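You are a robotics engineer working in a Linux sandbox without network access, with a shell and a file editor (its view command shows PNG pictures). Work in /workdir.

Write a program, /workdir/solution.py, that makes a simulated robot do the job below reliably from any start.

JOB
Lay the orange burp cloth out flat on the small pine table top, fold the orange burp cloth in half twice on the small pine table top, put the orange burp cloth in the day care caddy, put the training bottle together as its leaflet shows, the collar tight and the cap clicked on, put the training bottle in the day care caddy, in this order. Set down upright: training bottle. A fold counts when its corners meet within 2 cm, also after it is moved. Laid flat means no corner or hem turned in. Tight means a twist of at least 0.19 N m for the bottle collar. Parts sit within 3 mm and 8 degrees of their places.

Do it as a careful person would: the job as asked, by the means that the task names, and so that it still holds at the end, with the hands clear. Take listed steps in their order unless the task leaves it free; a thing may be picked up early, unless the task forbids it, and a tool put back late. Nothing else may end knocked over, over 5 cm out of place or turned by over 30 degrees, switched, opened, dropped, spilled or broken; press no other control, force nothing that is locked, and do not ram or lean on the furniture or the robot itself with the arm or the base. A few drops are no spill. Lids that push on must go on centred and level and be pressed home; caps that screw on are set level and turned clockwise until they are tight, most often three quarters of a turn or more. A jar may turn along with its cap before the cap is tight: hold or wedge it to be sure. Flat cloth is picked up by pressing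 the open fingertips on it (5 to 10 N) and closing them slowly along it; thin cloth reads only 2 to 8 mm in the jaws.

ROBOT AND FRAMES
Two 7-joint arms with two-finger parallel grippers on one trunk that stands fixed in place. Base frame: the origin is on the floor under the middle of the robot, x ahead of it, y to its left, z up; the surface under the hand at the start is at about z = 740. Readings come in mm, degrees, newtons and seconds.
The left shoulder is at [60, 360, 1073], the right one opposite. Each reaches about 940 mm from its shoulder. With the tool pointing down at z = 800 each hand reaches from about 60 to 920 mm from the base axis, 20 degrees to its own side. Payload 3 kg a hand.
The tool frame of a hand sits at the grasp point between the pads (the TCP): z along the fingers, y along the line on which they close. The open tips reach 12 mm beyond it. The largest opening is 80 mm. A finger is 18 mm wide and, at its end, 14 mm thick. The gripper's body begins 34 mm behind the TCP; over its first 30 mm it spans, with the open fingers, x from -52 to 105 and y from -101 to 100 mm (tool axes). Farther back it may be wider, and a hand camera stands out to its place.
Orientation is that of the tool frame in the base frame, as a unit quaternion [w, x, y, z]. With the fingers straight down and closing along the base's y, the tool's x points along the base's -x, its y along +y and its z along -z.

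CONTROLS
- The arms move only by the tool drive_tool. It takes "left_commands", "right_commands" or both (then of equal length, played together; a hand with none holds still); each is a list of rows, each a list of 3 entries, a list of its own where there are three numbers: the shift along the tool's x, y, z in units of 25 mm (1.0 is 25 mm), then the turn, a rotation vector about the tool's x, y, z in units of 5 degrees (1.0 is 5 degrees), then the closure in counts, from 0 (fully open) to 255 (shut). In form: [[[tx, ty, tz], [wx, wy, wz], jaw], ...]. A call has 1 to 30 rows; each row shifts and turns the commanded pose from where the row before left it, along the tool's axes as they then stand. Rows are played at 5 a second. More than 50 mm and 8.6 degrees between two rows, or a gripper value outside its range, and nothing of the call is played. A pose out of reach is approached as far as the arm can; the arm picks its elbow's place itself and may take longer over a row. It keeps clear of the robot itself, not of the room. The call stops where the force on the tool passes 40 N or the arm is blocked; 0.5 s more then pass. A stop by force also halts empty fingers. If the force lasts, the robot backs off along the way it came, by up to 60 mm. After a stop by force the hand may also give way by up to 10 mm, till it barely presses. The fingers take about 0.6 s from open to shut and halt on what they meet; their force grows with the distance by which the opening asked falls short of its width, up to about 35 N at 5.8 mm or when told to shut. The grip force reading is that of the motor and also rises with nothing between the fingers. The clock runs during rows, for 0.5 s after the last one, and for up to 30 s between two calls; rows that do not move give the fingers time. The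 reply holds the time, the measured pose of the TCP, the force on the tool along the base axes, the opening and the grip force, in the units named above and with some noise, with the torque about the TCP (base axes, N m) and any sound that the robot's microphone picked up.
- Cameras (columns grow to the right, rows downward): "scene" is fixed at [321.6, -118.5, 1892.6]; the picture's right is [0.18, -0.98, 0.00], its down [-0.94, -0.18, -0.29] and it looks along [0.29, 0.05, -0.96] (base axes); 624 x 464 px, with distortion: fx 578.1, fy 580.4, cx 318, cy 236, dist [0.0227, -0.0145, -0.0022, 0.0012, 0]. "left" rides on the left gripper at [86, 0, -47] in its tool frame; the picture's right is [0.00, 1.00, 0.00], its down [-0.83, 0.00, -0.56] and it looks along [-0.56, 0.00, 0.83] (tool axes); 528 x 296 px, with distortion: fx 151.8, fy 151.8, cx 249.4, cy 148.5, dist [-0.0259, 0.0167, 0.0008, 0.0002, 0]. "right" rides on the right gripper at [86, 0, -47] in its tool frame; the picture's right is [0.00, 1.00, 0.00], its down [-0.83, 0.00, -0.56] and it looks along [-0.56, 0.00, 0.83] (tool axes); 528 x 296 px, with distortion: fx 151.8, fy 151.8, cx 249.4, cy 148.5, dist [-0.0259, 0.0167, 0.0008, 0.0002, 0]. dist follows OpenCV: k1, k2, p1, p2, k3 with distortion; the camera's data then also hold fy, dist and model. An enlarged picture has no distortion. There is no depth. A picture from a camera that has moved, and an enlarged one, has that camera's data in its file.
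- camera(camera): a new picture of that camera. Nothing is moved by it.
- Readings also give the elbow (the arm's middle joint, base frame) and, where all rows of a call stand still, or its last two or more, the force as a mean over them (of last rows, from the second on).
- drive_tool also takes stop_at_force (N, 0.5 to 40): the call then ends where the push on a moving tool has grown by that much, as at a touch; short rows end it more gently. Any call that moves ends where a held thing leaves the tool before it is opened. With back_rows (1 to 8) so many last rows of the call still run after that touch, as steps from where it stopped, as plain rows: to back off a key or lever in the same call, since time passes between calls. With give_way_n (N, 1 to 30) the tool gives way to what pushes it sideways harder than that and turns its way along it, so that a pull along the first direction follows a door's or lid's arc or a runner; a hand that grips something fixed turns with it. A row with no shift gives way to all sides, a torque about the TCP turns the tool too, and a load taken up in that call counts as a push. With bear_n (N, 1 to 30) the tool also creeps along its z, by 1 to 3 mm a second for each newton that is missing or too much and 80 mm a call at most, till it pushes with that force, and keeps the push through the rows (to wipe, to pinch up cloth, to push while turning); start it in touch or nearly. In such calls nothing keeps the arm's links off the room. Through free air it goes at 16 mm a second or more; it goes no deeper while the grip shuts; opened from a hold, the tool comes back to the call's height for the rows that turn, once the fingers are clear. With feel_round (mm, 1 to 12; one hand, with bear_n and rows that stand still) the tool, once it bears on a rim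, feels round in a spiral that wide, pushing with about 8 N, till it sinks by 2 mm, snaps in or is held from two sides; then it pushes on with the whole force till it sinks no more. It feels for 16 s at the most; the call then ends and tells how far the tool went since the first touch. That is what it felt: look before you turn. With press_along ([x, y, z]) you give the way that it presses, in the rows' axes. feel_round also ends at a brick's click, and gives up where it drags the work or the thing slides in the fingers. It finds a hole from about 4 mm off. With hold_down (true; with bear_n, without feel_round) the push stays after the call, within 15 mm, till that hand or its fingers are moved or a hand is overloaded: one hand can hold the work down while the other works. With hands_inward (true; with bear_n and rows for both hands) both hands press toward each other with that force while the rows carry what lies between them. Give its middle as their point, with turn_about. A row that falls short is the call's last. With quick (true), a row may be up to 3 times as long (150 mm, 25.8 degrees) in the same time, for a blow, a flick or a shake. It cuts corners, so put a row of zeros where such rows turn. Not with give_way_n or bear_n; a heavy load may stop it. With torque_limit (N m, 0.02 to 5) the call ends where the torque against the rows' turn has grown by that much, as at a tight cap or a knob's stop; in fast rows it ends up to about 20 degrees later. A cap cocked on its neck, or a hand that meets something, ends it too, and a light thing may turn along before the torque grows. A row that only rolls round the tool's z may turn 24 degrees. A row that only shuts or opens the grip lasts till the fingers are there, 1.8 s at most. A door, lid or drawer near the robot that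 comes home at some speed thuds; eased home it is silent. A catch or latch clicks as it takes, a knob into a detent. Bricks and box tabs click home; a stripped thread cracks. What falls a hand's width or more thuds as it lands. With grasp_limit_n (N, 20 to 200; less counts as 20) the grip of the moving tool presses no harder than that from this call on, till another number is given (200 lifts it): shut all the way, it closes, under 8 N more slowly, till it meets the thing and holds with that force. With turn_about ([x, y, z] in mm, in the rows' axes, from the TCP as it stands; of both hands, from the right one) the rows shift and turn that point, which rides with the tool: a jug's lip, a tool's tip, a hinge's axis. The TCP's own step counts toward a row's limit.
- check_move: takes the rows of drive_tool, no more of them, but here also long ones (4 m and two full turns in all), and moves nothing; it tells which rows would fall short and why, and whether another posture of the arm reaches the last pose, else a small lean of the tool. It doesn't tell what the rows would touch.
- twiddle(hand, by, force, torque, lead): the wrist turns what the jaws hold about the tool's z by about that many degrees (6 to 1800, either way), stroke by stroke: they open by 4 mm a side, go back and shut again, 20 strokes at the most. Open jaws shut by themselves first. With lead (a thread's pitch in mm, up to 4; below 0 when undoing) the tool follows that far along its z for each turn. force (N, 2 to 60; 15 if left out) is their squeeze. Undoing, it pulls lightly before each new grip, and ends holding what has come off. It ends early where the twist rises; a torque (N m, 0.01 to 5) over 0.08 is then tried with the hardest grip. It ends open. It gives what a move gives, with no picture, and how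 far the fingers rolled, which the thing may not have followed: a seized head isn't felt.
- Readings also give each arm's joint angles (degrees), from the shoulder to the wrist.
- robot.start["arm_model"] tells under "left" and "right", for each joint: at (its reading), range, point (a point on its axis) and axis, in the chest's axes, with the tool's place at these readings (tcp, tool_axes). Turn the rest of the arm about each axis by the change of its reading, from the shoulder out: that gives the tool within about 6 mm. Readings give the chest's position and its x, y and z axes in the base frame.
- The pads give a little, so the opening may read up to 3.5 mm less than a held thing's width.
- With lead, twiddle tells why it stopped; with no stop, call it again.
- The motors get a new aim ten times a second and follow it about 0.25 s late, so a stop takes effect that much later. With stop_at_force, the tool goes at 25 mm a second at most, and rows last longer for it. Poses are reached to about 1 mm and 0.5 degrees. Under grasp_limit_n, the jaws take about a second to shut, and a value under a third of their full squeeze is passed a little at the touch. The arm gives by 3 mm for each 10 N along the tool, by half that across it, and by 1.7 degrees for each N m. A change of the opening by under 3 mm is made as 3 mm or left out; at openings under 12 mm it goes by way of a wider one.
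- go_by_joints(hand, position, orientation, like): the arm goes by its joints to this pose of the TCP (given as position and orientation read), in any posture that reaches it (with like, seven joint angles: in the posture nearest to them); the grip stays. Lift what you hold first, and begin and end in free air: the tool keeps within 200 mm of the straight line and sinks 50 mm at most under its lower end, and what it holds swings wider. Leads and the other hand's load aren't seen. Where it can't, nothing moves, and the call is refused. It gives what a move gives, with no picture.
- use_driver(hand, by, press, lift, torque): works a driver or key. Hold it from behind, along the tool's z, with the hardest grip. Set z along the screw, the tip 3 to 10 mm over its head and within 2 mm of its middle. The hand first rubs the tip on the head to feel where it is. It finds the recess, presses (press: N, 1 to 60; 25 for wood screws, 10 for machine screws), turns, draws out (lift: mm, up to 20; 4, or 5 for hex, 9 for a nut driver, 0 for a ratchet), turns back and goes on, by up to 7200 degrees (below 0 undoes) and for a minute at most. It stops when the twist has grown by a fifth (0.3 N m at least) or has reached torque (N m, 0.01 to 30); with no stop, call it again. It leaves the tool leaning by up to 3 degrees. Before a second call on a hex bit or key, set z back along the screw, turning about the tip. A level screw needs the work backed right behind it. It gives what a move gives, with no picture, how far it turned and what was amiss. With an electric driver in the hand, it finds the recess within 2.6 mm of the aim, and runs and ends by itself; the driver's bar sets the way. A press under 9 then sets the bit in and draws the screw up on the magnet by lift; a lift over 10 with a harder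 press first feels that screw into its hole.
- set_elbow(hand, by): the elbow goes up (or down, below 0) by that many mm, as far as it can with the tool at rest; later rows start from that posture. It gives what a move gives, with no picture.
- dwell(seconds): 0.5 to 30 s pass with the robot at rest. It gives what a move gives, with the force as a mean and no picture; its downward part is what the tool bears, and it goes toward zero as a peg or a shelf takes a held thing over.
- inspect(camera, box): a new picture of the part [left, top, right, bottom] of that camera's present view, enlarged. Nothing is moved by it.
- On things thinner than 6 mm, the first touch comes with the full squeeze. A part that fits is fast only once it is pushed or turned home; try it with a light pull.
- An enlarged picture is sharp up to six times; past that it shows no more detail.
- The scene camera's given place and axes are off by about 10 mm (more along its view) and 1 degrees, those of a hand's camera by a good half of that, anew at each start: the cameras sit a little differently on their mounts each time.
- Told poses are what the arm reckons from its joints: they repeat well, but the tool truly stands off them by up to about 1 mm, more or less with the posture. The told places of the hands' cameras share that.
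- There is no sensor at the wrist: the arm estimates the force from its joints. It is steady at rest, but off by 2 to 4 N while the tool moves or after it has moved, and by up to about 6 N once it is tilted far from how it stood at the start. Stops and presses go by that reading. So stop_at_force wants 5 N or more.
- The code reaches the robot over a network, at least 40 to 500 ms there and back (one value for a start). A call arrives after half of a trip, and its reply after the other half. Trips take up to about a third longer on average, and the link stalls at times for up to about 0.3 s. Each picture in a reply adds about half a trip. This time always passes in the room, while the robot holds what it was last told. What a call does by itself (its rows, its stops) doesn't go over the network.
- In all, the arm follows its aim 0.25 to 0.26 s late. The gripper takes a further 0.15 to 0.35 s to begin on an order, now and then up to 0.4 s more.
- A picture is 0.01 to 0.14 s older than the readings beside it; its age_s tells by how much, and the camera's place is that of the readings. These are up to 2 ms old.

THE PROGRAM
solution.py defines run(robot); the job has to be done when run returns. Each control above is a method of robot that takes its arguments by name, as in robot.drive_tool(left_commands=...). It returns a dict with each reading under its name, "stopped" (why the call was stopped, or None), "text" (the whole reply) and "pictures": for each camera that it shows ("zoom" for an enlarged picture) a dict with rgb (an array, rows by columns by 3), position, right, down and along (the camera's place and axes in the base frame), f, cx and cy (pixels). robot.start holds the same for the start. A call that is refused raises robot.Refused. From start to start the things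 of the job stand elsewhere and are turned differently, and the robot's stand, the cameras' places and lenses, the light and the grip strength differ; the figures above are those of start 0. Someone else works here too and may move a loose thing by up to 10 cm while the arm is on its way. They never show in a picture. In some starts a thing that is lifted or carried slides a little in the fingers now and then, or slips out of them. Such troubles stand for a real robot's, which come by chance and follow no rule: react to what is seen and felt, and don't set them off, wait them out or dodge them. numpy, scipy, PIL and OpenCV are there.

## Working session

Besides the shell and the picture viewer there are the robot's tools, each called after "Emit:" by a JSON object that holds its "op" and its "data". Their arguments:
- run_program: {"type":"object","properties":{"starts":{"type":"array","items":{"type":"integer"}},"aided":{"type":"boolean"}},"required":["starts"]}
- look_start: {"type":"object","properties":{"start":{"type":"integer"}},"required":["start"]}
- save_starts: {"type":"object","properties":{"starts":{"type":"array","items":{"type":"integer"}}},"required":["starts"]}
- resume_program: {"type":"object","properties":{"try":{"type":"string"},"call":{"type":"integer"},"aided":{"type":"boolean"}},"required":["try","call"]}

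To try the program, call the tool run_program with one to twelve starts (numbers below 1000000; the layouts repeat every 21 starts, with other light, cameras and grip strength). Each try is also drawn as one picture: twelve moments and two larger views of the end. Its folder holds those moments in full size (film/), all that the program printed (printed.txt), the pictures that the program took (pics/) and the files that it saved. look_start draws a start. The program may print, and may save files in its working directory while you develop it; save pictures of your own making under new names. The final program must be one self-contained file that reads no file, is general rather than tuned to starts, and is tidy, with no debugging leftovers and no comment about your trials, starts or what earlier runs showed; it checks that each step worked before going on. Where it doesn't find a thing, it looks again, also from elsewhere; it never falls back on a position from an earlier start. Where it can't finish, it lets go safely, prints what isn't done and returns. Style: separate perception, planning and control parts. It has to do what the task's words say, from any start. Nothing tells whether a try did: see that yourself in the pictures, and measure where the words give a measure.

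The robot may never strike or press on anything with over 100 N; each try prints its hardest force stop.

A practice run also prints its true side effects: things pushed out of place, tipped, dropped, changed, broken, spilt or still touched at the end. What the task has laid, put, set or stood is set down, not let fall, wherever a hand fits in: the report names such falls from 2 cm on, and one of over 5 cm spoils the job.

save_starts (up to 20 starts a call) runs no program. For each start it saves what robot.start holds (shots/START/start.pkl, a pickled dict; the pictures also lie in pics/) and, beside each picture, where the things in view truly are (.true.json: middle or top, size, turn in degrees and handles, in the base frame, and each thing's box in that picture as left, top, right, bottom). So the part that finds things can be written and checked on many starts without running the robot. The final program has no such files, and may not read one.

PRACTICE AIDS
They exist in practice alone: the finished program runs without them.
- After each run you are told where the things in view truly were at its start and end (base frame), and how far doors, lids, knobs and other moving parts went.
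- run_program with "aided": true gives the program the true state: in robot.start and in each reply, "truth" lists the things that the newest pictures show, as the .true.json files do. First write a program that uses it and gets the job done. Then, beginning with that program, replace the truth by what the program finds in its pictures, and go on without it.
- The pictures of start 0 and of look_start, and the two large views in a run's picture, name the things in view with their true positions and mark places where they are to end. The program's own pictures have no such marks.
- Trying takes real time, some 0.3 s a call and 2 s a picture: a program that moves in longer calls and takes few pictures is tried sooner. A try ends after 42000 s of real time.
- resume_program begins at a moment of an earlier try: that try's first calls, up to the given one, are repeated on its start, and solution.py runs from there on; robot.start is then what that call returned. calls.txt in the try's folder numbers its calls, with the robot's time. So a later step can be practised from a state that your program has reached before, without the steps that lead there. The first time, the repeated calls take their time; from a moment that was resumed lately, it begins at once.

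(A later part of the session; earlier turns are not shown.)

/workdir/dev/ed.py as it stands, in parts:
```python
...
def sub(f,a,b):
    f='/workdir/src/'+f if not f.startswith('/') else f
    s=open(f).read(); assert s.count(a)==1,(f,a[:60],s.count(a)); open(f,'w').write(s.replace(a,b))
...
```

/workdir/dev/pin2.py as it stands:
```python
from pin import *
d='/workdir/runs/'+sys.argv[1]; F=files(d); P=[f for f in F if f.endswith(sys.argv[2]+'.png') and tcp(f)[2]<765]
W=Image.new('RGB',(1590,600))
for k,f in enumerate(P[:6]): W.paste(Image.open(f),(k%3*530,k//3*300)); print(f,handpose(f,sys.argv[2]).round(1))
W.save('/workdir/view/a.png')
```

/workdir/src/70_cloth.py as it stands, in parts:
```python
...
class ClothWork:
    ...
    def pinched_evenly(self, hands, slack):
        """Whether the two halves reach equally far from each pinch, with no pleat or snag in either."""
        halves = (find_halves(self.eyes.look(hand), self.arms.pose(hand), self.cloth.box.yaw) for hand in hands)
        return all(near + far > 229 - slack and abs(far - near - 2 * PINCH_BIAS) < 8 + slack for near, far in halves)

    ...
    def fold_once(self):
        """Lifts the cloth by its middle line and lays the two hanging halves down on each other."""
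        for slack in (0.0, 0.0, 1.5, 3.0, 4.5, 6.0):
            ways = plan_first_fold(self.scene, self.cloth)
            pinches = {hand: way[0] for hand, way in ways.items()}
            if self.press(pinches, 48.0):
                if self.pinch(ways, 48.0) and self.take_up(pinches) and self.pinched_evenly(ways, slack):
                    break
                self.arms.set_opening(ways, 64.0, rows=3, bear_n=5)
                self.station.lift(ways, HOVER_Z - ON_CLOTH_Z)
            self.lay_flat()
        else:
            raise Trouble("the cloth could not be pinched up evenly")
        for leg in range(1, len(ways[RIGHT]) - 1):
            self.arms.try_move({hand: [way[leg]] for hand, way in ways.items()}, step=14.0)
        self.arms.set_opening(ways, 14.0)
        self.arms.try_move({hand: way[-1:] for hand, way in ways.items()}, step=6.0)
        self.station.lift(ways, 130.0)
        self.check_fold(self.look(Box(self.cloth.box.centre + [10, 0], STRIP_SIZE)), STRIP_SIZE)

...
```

```bash
cd /workdir/dev; cat pin.py | head -60; sed -n 385,412p ../src/50_planning.py; grep -n "find_halves" ../runs/193_start374/*.log ../runs/193_start376/*.log | cut -c1-220
```

```text
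from foldpics import *
def calh(d,h):
    P=[load(f) for f in files(d) if f.endswith(h+'.png')][:4]; w=find_wood_tint(P); return find_mount_error(P,w),w
def handpose(f,h):
    j=json.load(open(f[:-4]+'.json')); A=np.array([j['right'],j['down'],j['along']]); T=A.T@CAMERA_AXES
    U,_,V=np.linalg.svd(T); q=np.roll(Rotation.from_matrix(U@V).as_quat(),1); return pose_from_reading(h,tcp(f),q)
def one(d):
    F=files(d); C={h:calh(d,h) for h in('left','right')}; out=[]
    P=[k for k,f in enumerate(F) if not f.endswith('zoom.png') and tcp(f)[2]<765]
    for k in P:
        z=max(i for i in range(k) if F[i].endswith('zoom.png')); v=View(load(F[z]),*C['right']); cl=find_cloth(v,v.centre[:2],np.array([190,240.]),{})
        h='left' if F[k].endswith('left.png') else 'right'
        if cl is None: out.append('%s none'%h); continue
        n,f=find_halves(View(load(F[k]),*C[h]),handpose(F[k],h),cl.box.yaw)
        c=cl.corners; sides=np.linalg.norm(np.roll(c,-1,0)-c,axis=1)-np.tile(CLOTH_SIZE,2); dg=np.linalg.norm(c[:2]-c[2:],axis=1)-np.linalg.norm(CLOTH_SIZE)
        out.append(('\n   %s area %.3f sides %s diag %s | '%(os.path.basename(F[z])[:3],cl.area/CLOTH_SIZE.prod(),sides.round().astype(int),dg.round().astype(int)) if h=='left' else '')+'%s sum %.1f diff %.1f'%(h[0],n+f,f-n-2*PINCH_BIAS))
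    return d[-3:]+' '.join(out)
if __name__=='__main__':
    from multiprocessing import Pool
    for s in Pool(4).map(one,sorted(glob.glob('/workdir/runs/186_*')+glob.glob('/workdir/runs/19[01]_*'))): print(s.replace('\n','',1))
            if (goal - start)[:2] @ unit(start[:2] - cloth.corners.mean(0)) > 25:
                return {hand: [start, goal]}
    raise Trouble("there is no room for the hands at the cloth's corners")


def plan_first_fold(scene, cloth):
    """For each hand, the pinch on the cloth's middle line, then the way that lays both halves down together."""
    middles = {RIGHT: cloth.corners[:2].mean(0), LEFT: cloth.corners[2:].mean(0)}
    across = unit(middles[LEFT] - middles[RIGHT])
    along, points, ways = turned(across, -90.0), scene.obstacles(), {}
    stations = ((0, 0), (0, 135), (-130, 135), (-130, 118), (-80, 98), (30, 30), (70, 11), (100, 19))
    for hand, outward in ((LEFT, across), (RIGHT, -across)):
        options = ([pose(middles[hand] + (ahead - PINCH_BIAS) * along - inset * outward, ON_CLOTH_Z + 0.15 * lean + up,
                         bearing(-outward), -lean * outward) for ahead, up in stations]
                   for inset in (16, 24, 32) for lean in (0, 8, 16, 22))
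        ways[hand] = first_clear(hand, options, points, hand_boxes(48.0))
        if ways[hand] is None:
            raise Trouble(f"there is no room for the {hand} hand at the cloth")
    return ways


def scooping(tip, roll, opening=0.0):
    """The pose, jaws along x and wrist leaning back by roll, that has the near finger's inner tip at tip."""
    result = pose(tip, tip[2], 90.0, (-roll, 0.0))
    result[:3] += tool_axes(result) @ [0.0, -opening / 2, -TIP]
    return result


../runs/193_start374/calls.log:206:# find_halves [536.  155.5 753.7 -90.1  -0.3   0.3] 0.16 -> (112.24 126.13)
../runs/193_start374/calls.log:208:# find_halves [ 537.4 -181.7  755.    90.2   -0.1   15.7] 0.16 -> (109.90 125.33)
../runs/193_start374/calls.log:213:# find_halves [533.8 157.1 762.6 -89.6   0.4   0.1] 0.16 -> (120.32 122.51)
../runs/193_start374/calls.log:215:# find_halves [ 534.9 -182.6  764.9   90.2    0.1   16. ] 0.16 -> (90.59 131.26)
../runs/193_start374/calls.log:300:# find_halves [537.3 154.  753.4 -89.8  -0.2  -0.3] 0.17 -> (112.32 121.80)
../runs/193_start374/calls.log:302:# find_halves [ 536.8 -185.2  755.    90.2   -0.5   15.8] 0.17 -> (85.68 121.15)
../runs/193_start374/calls.log:307:# find_halves [533.4 156.6 762.2 -89.8   0.5  -0.2] 0.17 -> (114.23 121.91)
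../runs/193_start374/calls.log:309:# find_halves [ 534.  -186.   764.7   90.3    0.1   16.3] 0.17 -> (89.43 129.84)
../runs/193_start374/calls.log:394:# find_halves [536.8 153.8 753.6 -89.6  -0.2   0.1] -0.17 -> (115.30 122.44)
../runs/193_start374/calls.log:396:# find_halves [ 537.8 -185.6  755.2   90.1   -0.1   15.5] -0.17 -> (113.50 119.95)
../runs/193_start374/calls.log:401:# find_halves [532.7 155.2 762.5 -89.6  -0.2  -0. ] -0.17 -> (117.67 122.58)
../runs/193_start374/calls.log:403:# find_halves [ 535.  -186.8  765.1   90.7   -0.2   15.7] -0.17 -> (113.25 120.58)
../runs/193_start374/steps.log:47:159 find_halves [536.  155.5 753.7 -90.1  -0.3   0.3] 0.16 -> (112.24 126.13)
../runs/193_start374/steps.log:48:160 find_halves [ 537.4 -181.7  755.    90.2   -0.1   15.7] 0.16 -> (109.90 125.33)
../runs/193_start374/steps.log:51:162 find_halves [533.8 157.1 762.6 -89.6   0.4   0.1] 0.16 -> (120.32 122.51)
../runs/193_start374/steps.log:52:163 find_halves [ 534.9 -182.6  764.9   90.2    0.1   16. ] 0.16 -> (90.59 131.26)
../runs/193_start374/steps.log:65:235 find_halves [537.3 154.  753.4 -89.8  -0.2  -0.3] 0.17 -> (112.32 121.80)
../runs/193_start374/steps.log:66:236 find_halves [ 536.8 -185.2  755.    90.2   -0.5   15.8] 0.17 -> (85.68 121.15)
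../runs/193_start374/steps.log:69:238 find_halves [533.4 156.6 762.2 -89.8   0.5  -0.2] 0.17 -> (114.23 121.91)
../runs/193_start374/steps.log:70:239 find_halves [ 534.  -186.   764.7   90.3    0.1   16.3] 0.17 -> (89.43 129.84)
../runs/193_start374/steps.log:83:311 find_halves [536.8 153.8 753.6 -89.6  -0.2   0.1] -0.17 -> (115.30 122.44)
../runs/193_start374/steps.log:84:312 find_halves [ 537.8 -185.6  755.2   90.1   -0.1   15.5] -0.17 -> (113.50 119.95)
../runs/193_start374/steps.log:87:314 find_halves [532.7 155.2 762.5 -89.6  -0.2  -0. ] -0.17 -> (117.67 122.58)
../runs/193_start374/steps.log:88:315 find_halves [ 535.  -186.8  765.1   90.7   -0.2   15.7] -0.17 -> (113.25 120.58)
../runs/193_start376/calls.log:221:# find_halves [537.1 103.4 754.1 -90.   -0.5  -0. ] 0.00 -> (114.26 122.20)
../runs/193_start376/calls.log:223:# find_halves [ 536.8 -233.5  755.6   89.9    0.2   15.8] 0.00 -> (94.38 124.75)
../runs/193_start376/calls.log:228:# find_halves [535.9 105.4 762.7 -90.    0.3  -0.3] 0.00 -> (116.60 122.16)
../runs/193_start376/calls.log:230:# find_halves [ 533.8 -234.4  765.4   90.1    0.2   16.4] 0.00 -> (96.93 133.20)
../runs/193_start376/calls.log:318:# find_halves [537.5 104.  754.2 -90.4  -0.3  -0.2] -0.34 -> (112.63 124.83)
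../runs/193_start376/calls.log:320:# find_halves [ 536.6 -233.9  755.4   89.8   -0.4   15.5] -0.34 -> (113.83 121.48)
../runs/193_start376/calls.log:325:# find_halves [535.6 105.9 762.8 -89.9   0.3   0. ] -0.34 -> (118.66 121.72)
../runs/193_start376/calls.log:327:# find_halves [ 533.6 -235.9  765.8   89.8    0.5   16.3] -0.34 -> (116.44 121.62)
../runs/193_start376/steps.log:49:172 find_halves [537.1 103.4 754.1 -90.   -0.5  -0. ] 0.00 -> (114.26 122.20)
../runs/193_start376/steps.log:50:173 find_halves [ 536.8 -233.5  755.6   89.9    0.2   15.8] 0.00 -> (94.38 124.75)
../runs/193_start376/steps.log:53:175 find_halves [535.9 105.4 762.7 -90.    0.3  -0.3] 0.00 -> (116.60 122.16)
../runs/193_start376/steps.log:54:176 find_halves [ 533.8 -234.4  765.4   90.1    0.2   16.4] 0.00 -> (96.93 133.20)
../runs/193_start376/steps.log:67:251 find_halves [537.5 104.  754.2 -90.4  -0.3  -0.2] -0.34 -> (112.63 124.83)
../runs/193_start376/steps.log:68:252 find_halves [ 536.6 -233.9  755.4   89.8   -0.4   15.5] -0.34 -> (113.83 121.48)
../runs/193_start376/steps.log:71:254 find_halves [535.6 105.9 762.8 -89.9   0.3   0. ] -0.34 -> (118.66 121.72)
../runs/193_start376/steps.log:72:255 find_halves [ 533.6 -235.9  765.8   89.8    0.5   16.3] -0.34 -> (116.44 121.62)
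```

```bash
cd /workdir/dev; sed -i 's/<765\]/<772]/' pin2.py; python pin2.py 193_start374 right; cp ../view/a.png ../view/b.png;  python pin2.py 193_start376 right
```

```text
/workdir/runs/193_start374/pics/191_right.png [ 537.9 -181.4  755.2   90.2   -0.1   15.7]
/workdir/runs/193_start374/pics/194_right.png [ 535.5 -182.2  764.9   90.2    0.1   16.1]
/workdir/runs/193_start374/pics/274_right.png [ 537.2 -184.9  755.2   90.3   -0.5   15.9]
/workdir/runs/193_start374/pics/277_right.png [ 534.4 -186.   764.9   90.4    0.2   16.3]
/workdir/runs/193_start374/pics/356_right.png [ 538.4 -185.3  755.3   90.2   -0.1   15.5]
/workdir/runs/193_start374/pics/359_right.png [ 535.3 -186.6  765.2   90.7   -0.1   15.7]
/workdir/runs/193_start376/pics/205_right.png [ 537.4 -233.   756.    90.1    0.3   15.8]
/workdir/runs/193_start376/pics/208_right.png [ 534.4 -234.2  765.6   90.1    0.3   16.4]
/workdir/runs/193_start376/pics/291_right.png [ 537.3 -233.4  755.8   89.8   -0.3   15.4]
/workdir/runs/193_start376/pics/294_right.png [ 534.3 -235.2  766.    89.9    0.6   16.2]
```

View /workdir/view/b.png

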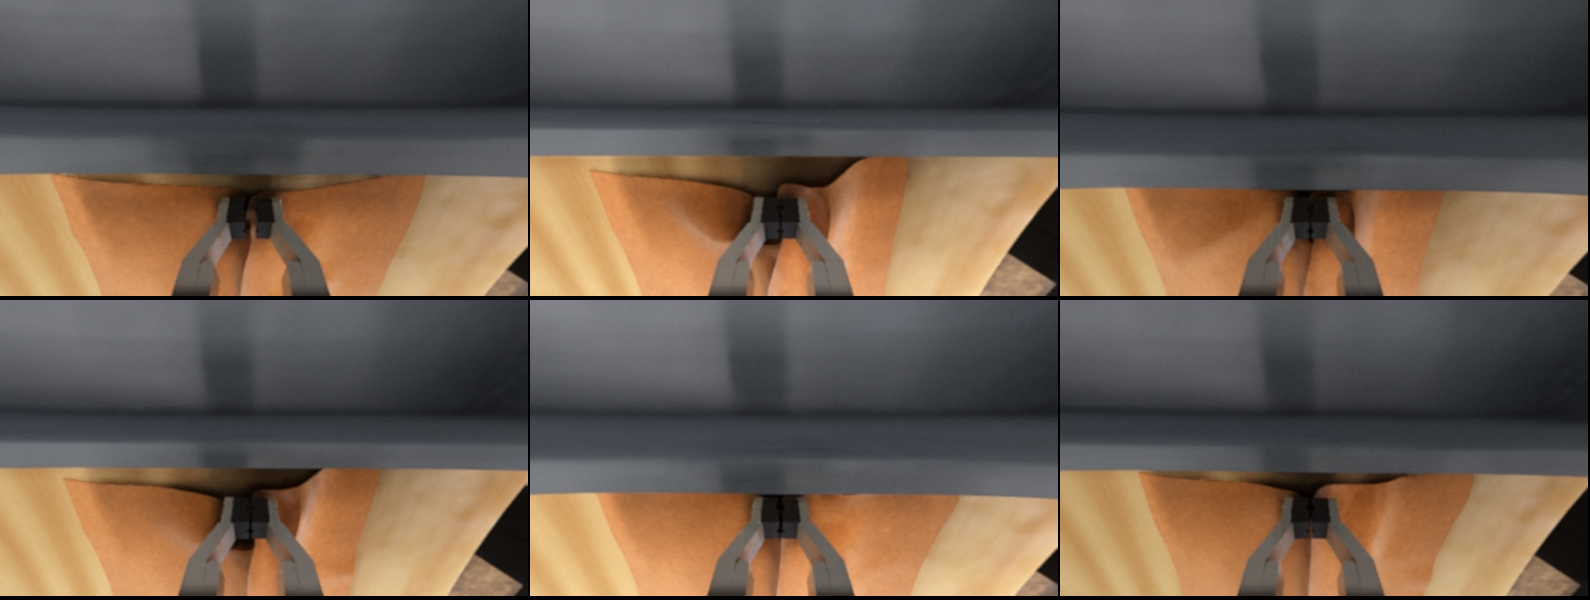

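```bash
cd /workdir/dev; cat > e_tmp.py <<'E'
from ed import *
sub('70_cloth.py',"near + far > 229 - slack and abs(far - near - 2 * PINCH_BIAS) < 8 + slack","near + far > 229 - slack and abs(far - near - PINCH_BIAS) < 8 + slack")
sub('70_cloth.py',"for slack in (0.0, 0.0, 1.5, 3.0, 4.5, 6.0):","for slack in (0.0, 0.0, 1.0, 2.0, 3.0, 4.0, 5.0, 6.0):")
E
python e_tmp.py; cd ..; dev/use.sh final; awk 'length>120' src/*.py; python -c "import ast;ast.parse(open('solution.py').read())"; wc -l solution.py; grep -n "open(\|np.load\|pickle" solution.py; cp solution.py data/solution_run194.py; rm -rf data/src_ctx21; cp -r src data/src_ctx21
```

```text
2189 solution.py
1853:    def bring_into_open(self, part, lie):
1898:                self.bring_into_open(part, lie)
```

Emit:
{"op": "run_program", "data": {"starts": [388,389,390,391,392,393,394,395,396,397,398,399]}}

```text
start 388: the program ran to its end; ended at 943 s after 607 calls; force stops 1, the hardest at 45 N; side effects: none; picture: runs/194_start388/film.png
truly, at the start (base frame, mm): orange burp cloth middle [418.0, -59.0, 751.0], its own corners [[327.0, -161.0, 741.0], [565.0, -220.0, 746.0], [512.0, 46.0, 741.0], [271.0, 100.0, 742.0]], 60% lying open; small pine table top top [610.0, -83.0, 740.0], turned 90.0 degrees; day caddy top [470.0, -395.0, 744.0], turned -90.0 degrees; training bottle middle [430.0, 146.0, 789.0], turned 98.0 degrees; name band middle [563.0, 223.0, 749.0], turned 32.0 degrees; handle ring middle [331.0, 217.0, 757.0], turned 99.0 degrees; air vent middle [554.0, 313.0, 751.0], turned 22.0 degrees; bottle nipple middle [655.0, 73.0, 758.0], turned 28.0 degrees; bottle collar middle [428.0, 264.0, 752.0], turned -31.0 degrees; travel cap middle [800.0, 190.0,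 761.0], turned 80.0 degrees; day care caddy middle [470.0, -395.0, 770.0], turned -90.0 degrees; bottle leaflet middle [827.0, -102.0, 873.0], turned -87.0 degrees; chocolate chip blondie middle [510.0, 483.0, 754.0], turned -93.0 degrees
truly, at the end (base frame, mm): orange burp cloth middle [480.0, -395.0, 746.0], its own corners [[389.0, -329.0, 745.0], [387.0, -331.0, 745.0], [390.0, -342.0, 748.0], [387.0, -334.0, 747.0]], 27% lying open; small pine table top top [610.0, -83.0, 740.0], turned 90.0 degrees; day caddy top [470.0, -395.0, 744.0], turned -90.0 degrees; training bottle middle [344.0, -399.0, 793.0], turned -4.0 degrees; name band middle [345.0, -399.0, 758.0], turned -79.0 degrees; handle ring middle [344.0, -399.0, 839.0], turned 2.0 degrees; bottle nipple middle [344.0, -398.0, 863.0], turned -68.0 degrees; bottle collar middle [344.0, -399.0, 842.0], turned -16.0 degrees; travel cap middle [344.0, -399.0, 870.0], turned 13.0 degrees; lemon bar middle [400.0, 483.0, 754.0], turned -89.0 degrees; day care caddy middle [470.0, -395.0, 770.0], turned -90.0 degrees; chocolate chip blondie middle [510.0, 483.0, 754.0], turned -93.0 degrees; small baking sheet middle [455.0, 520.0, 746.0], turned -90.0 degrees; fudge brownie middle [400.0, 558.0, 754.0], turned -87.0 degrees; raspberry bar middle [510.0, 558.0, 754.0], turned -91.0 degrees; bottle leaflet middle [827.0, -102.0, 873.0], turned -87.0 degrees
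The job is done.

start 389: the program ran to its end; ended at 816 s after 516 calls; force stops 0; side effects: none; picture: runs/194_start389/film.png
truly, at the start (base frame, mm): orange burp cloth middle [462.0, -102.0, 751.0], its own corners [[378.0, -211.0, 741.0], [620.0, -252.0, 746.0], [548.0, 9.0, 741.0], [304.0, 48.0, 742.0]], 61% lying open; small pine table top top [610.0, -83.0, 740.0], turned 90.0 degrees; day caddy top [470.0, -395.0, 744.0], turned -90.0 degrees; training bottle middle [324.0, 375.0, 789.0], turned -84.0 degrees; name band middle [615.0, 84.0, 749.0], turned -51.0 degrees; handle ring middle [320.0, 224.0, 757.0], turned 69.0 degrees; air vent middle [414.0, 267.0, 751.0], turned 94.0 degrees; bottle nipple middle [486.0, 169.0, 758.0], turned -80.0 degrees; bottle collar middle [491.0, 271.0, 752.0], turned 68.0 degrees; travel cap middle [630.0, 255.0, 761.0], turned -152.0 degrees; day care caddy middle [470.0, -395.0, 770.0], turned -90.0 degrees; bottle leaflet middle [813.0, -129.0, 873.0], turned -88.0 degrees; chocolate chip blondie middle [510.0, 483.0, 754.0], turned -93.0 degrees; raspberry bar middle [510.0, 558.0, 754.0], turned -91.0 degrees; lemon bar middle [400.0, 483.0, 754.0], turned -89.0 degrees; small baking sheet middle [455.0, 520.0, 746.0], turned -90.0 degrees
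truly, at the end (base frame, mm): orange burp cloth middle [479.0, -396.0, 746.0], its own corners [[384.0, -338.0, 746.0], [384.0, -337.0, 745.0], [389.0, -341.0, 748.0], [386.0, -334.0, 747.0]], 26% lying open; small pine table top top [610.0, -83.0, 740.0], turned 90.0 degrees; day caddy top [470.0, -395.0, 744.0], turned -90.0 degrees; training bottle middle [347.0, -398.0, 793.0], turned 178.0 degrees; name band middle [347.0, -398.0, 758.0], turned -176.0 degrees; handle ring middle [347.0, -398.0, 839.0], turned 2.0 degrees; bottle nipple middle [347.0, -398.0, 863.0], turned -168.0 degrees; bottle collar middle [347.0, -398.0, 842.0], turned -43.0 degrees; travel cap middle [347.0, -398.0, 869.0], turned 146.0 degrees; lemon bar middle [400.0, 483.0, 754.0], turned -89.0 degrees; day care caddy middle [470.0, -395.0, 770.0], turned -90.0 degrees; chocolate chip blondie middle [510.0, 483.0, 754.0], turned -93.0 degrees; small baking sheet middle [455.0, 520.0, 746.0], turned -90.0 degrees; fudge brownie middle [400.0, 558.0, 754.0], turned -87.0 degrees; raspberry bar middle [510.0, 558.0, 754.0], turned -91.0 degrees; bottle leaflet middle [813.0, -129.0, 873.0], turned -88.0 degrees
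The job is done.

start 390: the program ran to its end; ended at 1079 s after 576 calls; force stops 0; side effects: none; picture: runs/194_start390/film.png
truly, at the start (base frame, mm): orange burp cloth middle [585.0, -121.0, 751.0], its own corners [[493.0, -223.0, 741.0], [730.0, -283.0, 746.0], [679.0, -16.0, 741.0], [439.0, 41.0, 742.0]], 61% lying open; small pine table top top [710.0, -133.0, 740.0], turned 90.0 degrees; day caddy top [570.0, -445.0, 744.0], turned -90.0 degrees; training bottle middle [559.0, 125.0, 789.0], turned -122.0 degrees; name band middle [786.0, 64.0, 749.0], turned -173.0 degrees; handle ring middle [436.0, 135.0, 757.0], turned 164.0 degrees; air vent middle [631.0, 282.0, 751.0], turned -68.0 degrees; bottle nipple middle [504.0, 237.0, 758.0], turned 50.0 degrees; bottle collar middle [869.0, 212.0, 752.0], turned -157.0 degrees; travel cap middle [679.0, 85.0, 761.0], turned 44.0 degrees; day care caddy middle [570.0, -445.0, 770.0], turned -90.0 degrees; chocolate chip blondie middle [610.0, 432.0, 754.0], turned -93.0 degrees; lemon bar middle [500.0, 432.0, 754.0], turned -89.0 degrees; small baking sheet middle [555.0, 470.0, 746.0], turned -90.0 degrees
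truly, at the end (base frame, mm): orange burp cloth middle [582.0, -443.0, 747.0], its own corners [[493.0, -381.0, 746.0], [491.0, -382.0, 745.0], [490.0, -386.0, 748.0], [484.0, -384.0, 748.0]], 27% lying open; small pine table top top [710.0, -133.0, 740.0], turned 90.0 degrees; day caddy top [570.0, -445.0, 744.0], turned -90.0 degrees; training bottle middle [445.0, -448.0, 793.0], turned 126.0 degrees; name band middle [445.0, -447.0, 758.0], turned 33.0 degrees; handle ring middle [445.0, -448.0, 839.0], turned -2.0 degrees; bottle collar middle [445.0, -448.0, 842.0], turned 34.0 degrees; travel cap middle [445.0, -448.0, 870.0], turned -3.0 degrees; lemon bar middle [500.0, 432.0, 754.0], turned -89.0 degrees; day care caddy middle [570.0, -445.0, 770.0], turned -90.0 degrees; fudge brownie middle [500.0, 507.0, 754.0], turned -87.0 degrees; small baking sheet middle [555.0, 470.0, 746.0], turned -90.0 degrees; chocolate chip blondie middle [610.0, 432.0, 754.0], turned -93.0 degrees; raspberry bar middle [610.0, 507.0, 754.0], turned -91.0 degrees
The job is done.

start 391: the program ran to its end; ended at 1022 s after 654 calls; force stops 0; side effects: none; picture: runs/194_start391/film.png
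truly, at the start (base frame, mm): orange burp cloth middle [556.0, -43.0, 751.0], its own corners [[452.0, -134.0, 744.0], [684.0, -219.0, 746.0], [660.0, 51.0, 741.0], [428.0, 133.0, 742.0]], 60% lying open; small pine table top top [710.0, -32.0, 740.0], turned 90.0 degrees; day caddy top [570.0, -345.0, 744.0], turned -90.0 degrees; training bottle middle [569.0, 264.0, 789.0], turned -131.0 degrees; name band middle [652.0, 155.0, 749.0], turned -127.0 degrees; handle ring middle [458.0, 305.0, 757.0], turned -78.0 degrees; air vent middle [766.0, 267.0, 751.0], turned -74.0 degrees; bottle nipple middle [493.0, 175.0, 758.0], turned -95.0 degrees; bottle collar middle [600.0, 369.0, 752.0], turned 12.0 degrees; travel cap middle [763.0, 345.0, 761.0], turned -23.0 degrees; day care caddy middle [570.0, -345.0, 770.0], turned -90.0 degrees; chocolate chip blondie middle [610.0, 533.0, 754.0], turned -93.0 degrees; lemon bar middle [500.0, 533.0, 754.0], turned -89.0 degrees; small baking sheet middle [555.0, 570.0, 746.0], turned -90.0 degrees
truly, at the end (base frame, mm): orange burp cloth middle [577.0, -344.0, 747.0], its own corners [[486.0, -284.0, 745.0], [485.0, -286.0, 745.0], [484.0, -290.0, 747.0], [482.0, -281.0, 746.0]], 28% lying open; small pine table top top [710.0, -32.0, 740.0], turned 90.0 degrees; day caddy top [570.0, -345.0, 744.0], turned -90.0 degrees; training bottle middle [444.0, -344.0, 793.0], turned 107.0 degrees; name band middle [444.0, -344.0, 758.0], turned 9.0 degrees; handle ring middle [444.0, -344.0, 839.0], turned 174.0 degrees; bottle nipple middle [444.0, -344.0, 863.0], turned 151.0 degrees; bottle collar middle [444.0, -344.0, 842.0], turned 94.0 degrees; travel cap middle [444.0, -344.0, 869.0], turned -92.0 degrees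; day care caddy middle [570.0, -345.0, 770.0], turned -90.0 degrees; lemon bar middle [500.0, 533.0, 754.0], turned -89.0 degrees; fudge brownie middle [500.0, 608.0, 754.0], turned -87.0 degrees; chocolate chip blondie middle [610.0, 533.0, 754.0], turned -93.0 degrees; small baking sheet middle [555.0, 570.0, 746.0], turned -90.0 degrees
The job is done.

start 392: the program ran to its end; ended at 830 s after 540 calls; force stops 0; side effects: none; picture: runs/194_start392/film.png
truly, at the start (base frame, mm): orange burp cloth middle [629.0, -56.0, 751.0], its own corners [[536.0, -158.0, 741.0], [773.0, -219.0, 746.0], [724.0, 48.0, 741.0], [485.0, 107.0, 742.0]], 61% lying open; small pine table top top [710.0, -82.0, 740.0], turned 90.0 degrees; day caddy top [570.0, -395.0, 744.0], turned -90.0 degrees; training bottle middle [846.0, 275.0, 789.0], turned 49.0 degrees; name band middle [564.0, 142.0, 749.0], turned 95.0 degrees; handle ring middle [457.0, 260.0, 757.0], turned -81.0 degrees; air vent middle [542.0, 219.0, 751.0], turned -109.0 degrees; bottle nipple middle [411.0, 132.0, 758.0], turned -76.0 degrees; bottle collar middle [728.0, 118.0, 752.0], turned 86.0 degrees; travel cap middle [735.0, 286.0, 761.0], turned 0.0 degrees; day care caddy middle [570.0, -395.0, 770.0], turned -90.0 degrees; bottle leaflet middle [881.0, -146.0, 873.0], turned -92.0 degrees; chocolate chip blondie middle [610.0, 483.0, 754.0], turned -93.0 degrees; lemon bar middle [500.0, 483.0, 754.0], turned -89.0 degrees; small baking sheet middle [555.0, 520.0, 746.0], turned -90.0 degrees; raspberry bar middle [610.0, 558.0, 754.0], turned -91.0 degrees
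truly, at the end (base frame, mm): orange burp cloth middle [578.0, -392.0, 747.0], its own corners [[486.0, -334.0, 745.0], [485.0, -335.0, 745.0], [487.0, -336.0, 747.0], [483.0, -330.0, 746.0]], 28% lying open; small pine table top top [710.0, -82.0, 740.0], turned 90.0 degrees; day caddy top [570.0, -395.0, 744.0], turned -90.0 degrees; training bottle middle [446.0, -396.0, 793.0], turned -53.0 degrees; name band middle [446.0, -396.0, 758.0], turned 0.0 degrees; handle ring middle [447.0, -396.0, 839.0], turned 178.0 degrees; air vent middle [447.0, -396.0, 843.0], turned 129.0 degrees; bottle nipple middle [446.0, -396.0, 863.0], turned -178.0 degrees; bottle collar middle [446.0, -396.0, 842.0], turned -50.0 degrees; travel cap middle [446.0, -396.0, 869.0], turned -63.0 degrees; day care caddy middle [570.0, -395.0, 770.0], turned -90.0 degrees; lemon bar middle [500.0, 483.0, 754.0], turned -89.0 degrees; fudge brownie middle [500.0, 558.0, 754.0], turned -87.0 degrees; small baking sheet middle [555.0, 520.0, 746.0], turned -90.0 degrees; chocolate chip blondie middle [610.0, 483.0, 754.0], turned -93.0 degrees; raspberry bar middle [610.0, 558.0, 754.0], turned -91.0 degrees
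The job is done.

start 393: the program ran to its end; ended at 1125 s after 614 calls; force stops 0; side effects: none; picture: runs/194_start393/film.png
truly, at the start (base frame, mm): orange burp cloth middle [606.0, -103.0, 751.0], its own corners [[504.0, -196.0, 741.0], [737.0, -276.0, 746.0], [709.0, -6.0, 741.0], [475.0, 71.0, 742.0]], 59% lying open; small pine table top top [760.0, -83.0, 740.0], turned 90.0 degrees; day caddy top [620.0, -395.0, 744.0], turned -90.0 degrees; training bottle middle [621.0, 231.0, 789.0], turned 8.0 degrees; name band middle [774.0, 111.0, 749.0], turned 20.0 degrees; handle ring middle [488.0, 285.0, 757.0], turned -90.0 degrees; air vent middle [473.0, 146.0, 751.0], turned 128.0 degrees; bottle nipple middle [608.0, 147.0, 758.0], turned 151.0 degrees; bottle collar middle [636.0, 322.0, 752.0], turned -114.0 degrees; travel cap middle [807.0, 231.0, 761.0], turned -62.0 degrees; day care caddy middle [620.0, -395.0, 770.0], turned -90.0 degrees; lemon bar middle [550.0, 483.0, 754.0], turned -89.0 degrees; chocolate chip blondie middle [660.0, 483.0, 754.0], turned -93.0 degrees
truly, at the end (base frame, mm): orange burp cloth middle [631.0, -394.0, 749.0], its own corners [[536.0, -333.0, 745.0], [535.0, -337.0, 745.0], [545.0, -332.0, 748.0], [540.0, -329.0, 747.0]], 26% lying open; small pine table top top [760.0, -83.0, 740.0], turned 90.0 degrees; day caddy top [620.0, -395.0, 744.0], turned -90.0 degrees; training bottle middle [496.0, -396.0, 793.0], turned -92.0 degrees; name band middle [496.0, -396.0, 758.0], turned 177.0 degrees; handle ring middle [496.0, -396.0, 839.0], turned 178.0 degrees; air vent middle [496.0, -396.0, 843.0], turned 34.0 degrees; bottle nipple middle [496.0, -396.0, 863.0],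 turned 49.0 degrees; bottle collar middle [496.0, -396.0, 842.0], turned -11.0 degrees; travel cap middle [496.0, -396.0, 869.0], turned -157.0 degrees; day care caddy middle [620.0, -395.0, 770.0], turned -90.0 degrees; lemon bar middle [550.0, 483.0, 754.0], turned -89.0 degrees; fudge brownie middle [550.0, 558.0, 754.0], turned -87.0 degrees; small baking sheet middle [605.0, 520.0, 746.0], turned -90.0 degrees; chocolate chip blondie middle [660.0, 483.0, 754.0], turned -93.0 degrees
The job is done.

start 394: the program ran to its end; ended at 935 s after 531 calls; force stops 0; side effects: none; picture: runs/194_start394/film.png
truly, at the start (base frame, mm): orange burp cloth middle [563.0, -112.0, 751.0], its own corners [[468.0, -212.0, 741.0], [704.0, -277.0, 746.0], [660.0, -10.0, 741.0], [422.0, 53.0, 742.0]], 60% lying open; small pine table top top [710.0, -82.0, 740.0], turned 90.0 degrees; day caddy top [570.0, -395.0, 744.0], turned -90.0 degrees; training bottle middle [642.0, 142.0, 789.0], turned -60.0 degrees; name band middle [778.0, 101.0, 749.0], turned 35.0 degrees; handle ring middle [475.0, 240.0, 757.0], turned 166.0 degrees; air vent middle [464.0, 346.0, 751.0], turned 78.0 degrees; bottle nipple middle [476.0, 145.0, 758.0], turned 165.0 degrees; bottle collar middle [590.0, 269.0, 752.0], turned 18.0 degrees; travel cap middle [753.0, 310.0, 761.0], turned 30.0 degrees; day care caddy middle [570.0, -395.0, 770.0], turned -90.0 degrees; lemon bar middle [500.0, 483.0, 754.0], turned -89.0 degrees; chocolate chip blondie middle [610.0, 483.0, 754.0], turned -93.0 degrees; small baking sheet middle [555.0, 520.0, 746.0], turned -90.0 degrees
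truly, at the end (base frame, mm): orange burp cloth middle [577.0, -395.0, 746.0], its own corners [[486.0, -335.0, 745.0], [483.0, -338.0, 745.0], [488.0, -338.0, 748.0], [483.0, -334.0, 747.0]], 27% lying open; small pine table top top [710.0, -82.0, 740.0], turned 90.0 degrees; day caddy top [570.0, -395.0, 744.0], turned -90.0 degrees; training bottle middle [444.0, -396.0, 793.0], turned -172.0 degrees; name band middle [444.0, -396.0, 758.0], turned -118.0 degrees; handle ring middle [444.0, -396.0, 839.0], turned 1.0 degrees; bottle nipple middle [444.0, -396.0, 863.0], turned 62.0 degrees; bottle collar middle [444.0, -396.0, 842.0], turned -110.0 degrees; travel cap middle [444.0, -396.0, 870.0], turned -39.0 degrees; day care caddy middle [570.0, -395.0, 770.0], turned -90.0 degrees; lemon bar middle [500.0, 483.0, 754.0], turned -89.0 degrees; fudge brownie middle [500.0, 558.0, 754.0], turned -87.0 degrees; small baking sheet middle [555.0, 520.0, 746.0], turned -90.0 degrees; chocolate chip blondie middle [610.0, 483.0, 754.0], turned -93.0 degrees; raspberry bar middle [610.0, 558.0, 754.0], turned -91.0 degrees
The job is done.

start 395: the program ran to its end; ended at 841 s after 534 calls; force stops 0; side effects: none; picture: runs/194_start395/film.png
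truly, at the start (base frame, mm): orange burp cloth middle [599.0, -58.0, 751.0], its own corners [[517.0, -169.0, 741.0], [760.0, -205.0, 746.0], [683.0, 55.0, 741.0], [438.0, 88.0, 742.0]], 60% lying open; small pine table top top [710.0, -33.0, 740.0], turned 90.0 degrees; day caddy top [570.0, -345.0, 744.0], turned -90.0 degrees; training bottle middle [622.0, 214.0, 789.0], turned 67.0 degrees; name band middle [742.0, 233.0, 749.0], turned -68.0 degrees; handle ring middle [391.0, 377.0, 757.0], turned 31.0 degrees; air vent middle [411.0, 252.0, 751.0], turned -122.0 degrees; bottle nipple middle [876.0, 249.0, 758.0], turned -173.0 degrees; bottle collar middle [511.0, 201.0, 752.0], turned 62.0 degrees; travel cap middle [571.0, 375.0, 761.0], turned 60.0 degrees; bottle leaflet middle [899.0, -71.0, 873.0], turned -85.0 degrees; day care caddy middle [570.0, -345.0, 770.0], turned -90.0 degrees; lemon bar middle [500.0, 532.0, 754.0], turned -89.0 degrees; chocolate chip blondie middle [610.0, 532.0, 754.0], turned -93.0 degrees; small baking sheet middle [555.0, 570.0, 746.0], turned -90.0 degrees; fudge brownie middle [500.0, 608.0, 754.0], turned -87.0 degrees
truly, at the end (base frame, mm): orange burp cloth middle [580.0, -345.0, 747.0], its own corners [[488.0, -287.0, 746.0], [488.0, -287.0, 745.0], [488.0, -292.0, 748.0], [483.0, -285.0, 746.0]], 27% lying open; small pine table top top [710.0, -33.0, 740.0], turned 90.0 degrees; day caddy top [570.0, -345.0, 744.0], turned -90.0 degrees; training bottle middle [445.0, -346.0, 793.0], turned -7.0 degrees; name band middle [446.0, -346.0, 758.0], turned -126.0 degrees; handle ring middle [446.0, -346.0, 839.0], turned -180.0 degrees; air vent middle [445.0, -346.0, 843.0], turned 168.0 degrees;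 bottle collar middle [445.0, -346.0, 842.0], turned -37.0 degrees; travel cap middle [445.0, -346.0, 869.0], turned 32.0 degrees; day care caddy middle [570.0, -345.0, 770.0], turned -90.0 degrees; lemon bar middle [500.0, 532.0, 754.0], turned -89.0 degrees; fudge brownie middle [500.0, 608.0, 754.0], turned -87.0 degrees; chocolate chip blondie middle [610.0, 532.0, 754.0], turned -93.0 degrees; small baking sheet middle [555.0, 570.0, 746.0], turned -90.0 degrees
The job is done.

start 396: the program ran to its end; ended at 946 s after 638 calls; force stops 1, the hardest at 40 N; side effects: none; picture: runs/194_start396/film.png
truly, at the start (base frame, mm): orange burp cloth middle [413.0, -72.0, 751.0], its own corners [[318.0, -171.0, 741.0], [557.0, -235.0, 745.0], [509.0, 31.0, 741.0], [269.0, 91.0, 742.0]], 60% lying open; small pine table top top [610.0, -82.0, 740.0], turned 90.0 degrees; day caddy top [470.0, -395.0, 744.0], turned -90.0 degrees; training bottle middle [541.0, 211.0, 789.0], turned -7.0 degrees; name band middle [765.0, 264.0, 749.0], turned -86.0 degrees; handle ring middle [308.0, 289.0, 757.0], turned 73.0 degrees; air vent middle [415.0, 147.0, 751.0], turned 150.0 degrees; bottle nipple middle [642.0, 163.0, 758.0], turned -101.0 degrees; bottle collar middle [315.0, 158.0, 752.0], turned -32.0 degrees; travel cap middle [793.0, 166.0, 761.0], turned 102.0 degrees; bottle leaflet middle [794.0, -157.0, 873.0], turned -96.0 degrees; day care caddy middle [470.0, -395.0, 770.0], turned -90.0 degrees; chocolate chip blondie middle [510.0, 483.0, 754.0], turned -93.0 degrees
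truly, at the end (base frame, mm): orange burp cloth middle [484.0, -396.0, 747.0], its own corners [[394.0, -336.0, 745.0], [392.0, -337.0, 745.0], [392.0, -336.0, 748.0], [389.0, -333.0, 747.0]], 26% lying open; small pine table top top [610.0, -82.0, 740.0], turned 90.0 degrees; day caddy top [470.0, -395.0, 744.0], turned -90.0 degrees; training bottle middle [346.0, -397.0, 793.0], turned -114.0 degrees; name band middle [346.0, -397.0, 758.0], turned 169.0 degrees; handle ring middle [346.0, -397.0, 839.0], turned -4.0 degrees; air vent middle [346.0, -397.0, 843.0], turned 47.0 degrees; bottle nipple middle [346.0, -397.0, 863.0], turned 157.0 degrees; bottle collar middle [346.0, -397.0, 842.0], turned 45.0 degrees; travel cap middle [346.0, -397.0, 870.0], turned 47.0 degrees; lemon bar middle [400.0, 483.0, 754.0], turned -89.0 degrees; day care caddy middle [470.0, -395.0, 770.0], turned -90.0 degrees; chocolate chip blondie middle [510.0, 483.0, 754.0], turned -93.0 degrees; small baking sheet middle [455.0, 520.0, 746.0], turned -90.0 degrees; fudge brownie middle [400.0, 558.0, 754.0], turned -87.0 degrees; bottle leaflet middle [794.0, -157.0, 873.0], turned -96.0 degrees
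truly, parts that move: brown pizza box inner wall turns from 90 (shut) to 0 (open) degrees: -0 at the start, -0 to -0 on the way, -0 at the end
The job is done.

start 397: the program ran to its end; ended at 886 s after 522 calls; force stops 0; side effects: none; picture: runs/194_start397/film.png
truly, at the start (base frame, mm): orange burp cloth middle [588.0, -46.0, 751.0], its own corners [[495.0, -147.0, 741.0], [732.0, -209.0, 746.0], [683.0, 58.0, 741.0], [444.0, 118.0, 743.0]], 60% lying open; small pine table top top [710.0, -82.0, 740.0], turned 90.0 degrees; day caddy top [570.0, -395.0, 744.0], turned -90.0 degrees; training bottle middle [528.0, 190.0, 789.0], turned -166.0 degrees; name band middle [654.0, 95.0, 749.0], turned 82.0 degrees; handle ring middle [398.0, 199.0, 757.0], turned -121.0 degrees; air vent middle [493.0, 342.0, 751.0], turned -48.0 degrees; bottle nipple middle [623.0, 209.0, 758.0], turned -128.0 degrees; bottle collar middle [608.0, 298.0, 752.0], turned 83.0 degrees; travel cap middle [765.0, 359.0, 761.0], turned 167.0 degrees; day care caddy middle [570.0, -395.0, 770.0], turned -90.0 degrees; chocolate chip blondie middle [610.0, 483.0, 754.0], turned -93.0 degrees; lemon bar middle [500.0, 483.0, 754.0], turned -89.0 degrees; small baking sheet middle [555.0, 520.0, 746.0], turned -90.0 degrees
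truly, at the end (base frame, mm): orange burp cloth middle [583.0, -395.0, 746.0], its own corners [[489.0, -333.0, 745.0], [488.0, -334.0, 745.0], [496.0, -340.0, 748.0], [492.0, -331.0, 747.0]], 27% lying open; small pine table top top [710.0, -82.0, 740.0], turned 90.0 degrees; day caddy top [570.0, -395.0, 744.0], turned -90.0 degrees; training bottle middle [446.0, -398.0, 793.0], turned 93.0 degrees; name band middle [446.0, -397.0, 758.0], turned 4.0 degrees; handle ring middle [446.0, -398.0, 839.0], turned 173.0 degrees; bottle nipple middle [446.0, -398.0, 863.0], turned 134.0 degrees; bottle collar middle [446.0, -398.0, 842.0], turned -90.0 degrees; travel cap middle [446.0, -398.0, 869.0], turned 109.0 degrees; day care caddy middle [570.0, -395.0, 770.0], turned -90.0 degrees; lemon bar middle [500.0, 483.0, 754.0], turned -89.0 degrees; fudge brownie middle [500.0, 558.0, 754.0], turned -87.0 degrees; small baking sheet middle [555.0, 520.0, 746.0], turned -90.0 degrees; chocolate chip blondie middle [610.0, 483.0, 754.0], turned -93.0 degrees; raspberry bar middle [610.0, 558.0, 754.0], turned -91.0 degrees
The job is done.

start 398: the program ran to its end; ended at 836 s after 529 calls; force stops 0; side effects: none; picture: runs/194_start398/film.png
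truly, at the start (base frame, mm): orange burp cloth middle [495.0, -150.0, 751.0], its own corners [[394.0, -243.0, 741.0], [629.0, -320.0, 744.0], [597.0, -52.0, 741.0], [361.0, 22.0, 742.0]], 61% lying open; small pine table top top [660.0, -133.0, 740.0], turned 90.0 degrees; day caddy top [520.0, -445.0, 744.0], turned -90.0 degrees; training bottle middle [531.0, 114.0, 789.0], turned 40.0 degrees; name band middle [636.0, 301.0, 749.0], turned -3.0 degrees; handle ring middle [411.0, 173.0, 757.0], turned 125.0 degrees; air vent middle [464.0, 328.0, 751.0], turned 31.0 degrees; bottle nipple middle [535.0, 222.0, 758.0], turned 61.0 degrees; bottle collar middle [640.0, 193.0, 752.0], turned 113.0 degrees; travel cap middle [796.0, 252.0, 761.0], turned 17.0 degrees; day care caddy middle [520.0, -445.0, 770.0], turned -90.0 degrees; bottle leaflet middle [848.0, -187.0, 873.0], turned -99.0 degrees; chocolate chip blondie middle [560.0, 432.0, 754.0], turned -93.0 degrees
truly, at the end (base frame, mm): orange burp cloth middle [529.0, -447.0, 747.0], its own corners [[436.0, -387.0, 746.0], [436.0, -387.0, 745.0], [441.0, -388.0, 748.0], [437.0, -383.0, 747.0]], 26% lying open; small pine table top top [660.0, -133.0, 740.0], turned 90.0 degrees; day caddy top [520.0, -445.0, 744.0], turned -90.0 degrees; training bottle middle [395.0, -448.0, 793.0], turned -42.0 degrees; name band middle [395.0, -448.0, 758.0], turned 93.0 degrees; handle ring middle [395.0, -448.0, 839.0], turned 4.0 degrees; bottle collar middle [395.0, -448.0, 842.0], turned 142.0 degrees; travel cap middle [395.0, -448.0, 870.0], turned -31.0 degrees; lemon bar middle [450.0, 432.0, 754.0], turned -89.0 degrees; day care caddy middle [520.0, -445.0, 770.0], turned -90.0 degrees; fudge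 brownie middle [450.0, 507.0, 754.0], turned -87.0 degrees; small baking sheet middle [505.0, 470.0, 746.0], turned -90.0 degrees; chocolate chip blondie middle [560.0, 432.0, 754.0], turned -93.0 degrees; raspberry bar middle [560.0, 507.0, 754.0], turned -91.0 degrees; bottle leaflet middle [848.0, -187.0, 873.0], turned -99.0 degrees; brown pizza box inner wall middle [510.0, 641.0, 741.0], turned to -0.0 degrees (shut 90.0, open 0.0)
truly, parts that move: brown pizza box inner wall turns from 90 (shut) to 0 (open) degrees: -0 at the start, -0 to -0 on the way, -0 at the end
The job is done.

start 399: the program ran to its end; ended at 869 s after 539 calls; force stops 0; side effects: none; picture: runs/194_start399/film.png
truly, at the start (base frame, mm): orange burp cloth middle [529.0, -68.0, 751.0], its own corners [[441.0, -174.0, 741.0], [679.0, -225.0, 745.0], [620.0, 39.0, 741.0], [379.0, 89.0, 742.0]], 60% lying open; small pine table top top [710.0, -82.0, 740.0], turned 90.0 degrees; day caddy top [570.0, -395.0, 744.0], turned -90.0 degrees; training bottle middle [588.0, 118.0, 789.0], turned 34.0 degrees; name band middle [740.0, 122.0, 749.0], turned 53.0 degrees; handle ring middle [458.0, 172.0, 757.0], turned 69.0 degrees; air vent middle [418.0, 339.0, 751.0], turned -42.0 degrees; bottle nipple middle [567.0, 296.0, 758.0], turned 58.0 degrees; bottle collar middle [659.0, 233.0, 752.0], turned 110.0 degrees; travel cap middle [829.0, 279.0, 761.0], turned -152.0 degrees; lemon bar middle [500.0, 483.0, 754.0], turned -89.0 degrees; chocolate chip blondie middle [610.0, 483.0, 754.0], turned -93.0 degrees; day care caddy middle [570.0, -395.0, 770.0], turned -90.0 degrees; small baking sheet middle [555.0, 520.0, 746.0], turned -90.0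 degrees; fudge brownie middle [500.0, 558.0, 754.0], turned -87.0 degrees; raspberry bar middle [610.0, 558.0, 754.0], turned -91.0 degrees
truly, at the end (base frame, mm): orange burp cloth middle [581.0, -394.0, 747.0], its own corners [[488.0, -336.0, 745.0], [489.0, -336.0, 745.0], [491.0, -340.0, 748.0], [486.0, -334.0, 747.0]], 26% lying open; small pine table top top [710.0, -82.0, 740.0], turned 90.0 degrees; day caddy top [570.0, -395.0, 744.0], turned -90.0 degrees; training bottle middle [445.0, -399.0, 793.0], turned -63.0 degrees; name band middle [445.0, -398.0, 758.0], turned -100.0 degrees; handle ring middle [445.0, -399.0, 839.0], turned 0.0 degrees; bottle collar middle [445.0, -399.0, 842.0], turned -16.0 degrees; travel cap middle [445.0, -399.0, 869.0], turned 144.0 degrees; day care caddy middle [570.0, -395.0, 770.0], turned -90.0 degrees; lemon bar middle [500.0, 483.0, 754.0], turned -89.0 degrees; fudge brownie middle [500.0, 558.0, 754.0], turned -87.0 degrees; small baking sheet middle [555.0, 520.0, 746.0], turned -90.0 degrees; chocolate chip blondie middle [610.0, 483.0, 754.0], turned -93.0 degrees; raspberry bar middle [610.0, 558.0, 754.0], turned -91.0 degrees
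truly, parts that move: brown pizza box inner wall turns from 90 (shut) to 0 (open) degrees: -0 at the start, -0 to -0 on the way, -0 at the end
The job is done.
```

```bash
cd /workdir; for s in 388 396; do echo == $s; cat runs/194_start$s/printed.txt | tail -5; grep -n -i "force\b\|stopped\|blocked" runs/194_start$s/calls.txt | grep -v "stop_at_force" | head; done; head -5 runs/194_start388/calls.txt | cut -c1-300; ls runs/194_start388
```

```text
== 388
The job is done.
== 396
The job is done.
1 1.0 s drive_tool
2 2.3 s drive_tool
3 2.4 s camera
4 2.4 s camera
5 5.2 s drive_tool
calls.txt
film
film.png
pics
printed.txt
solution.py
```

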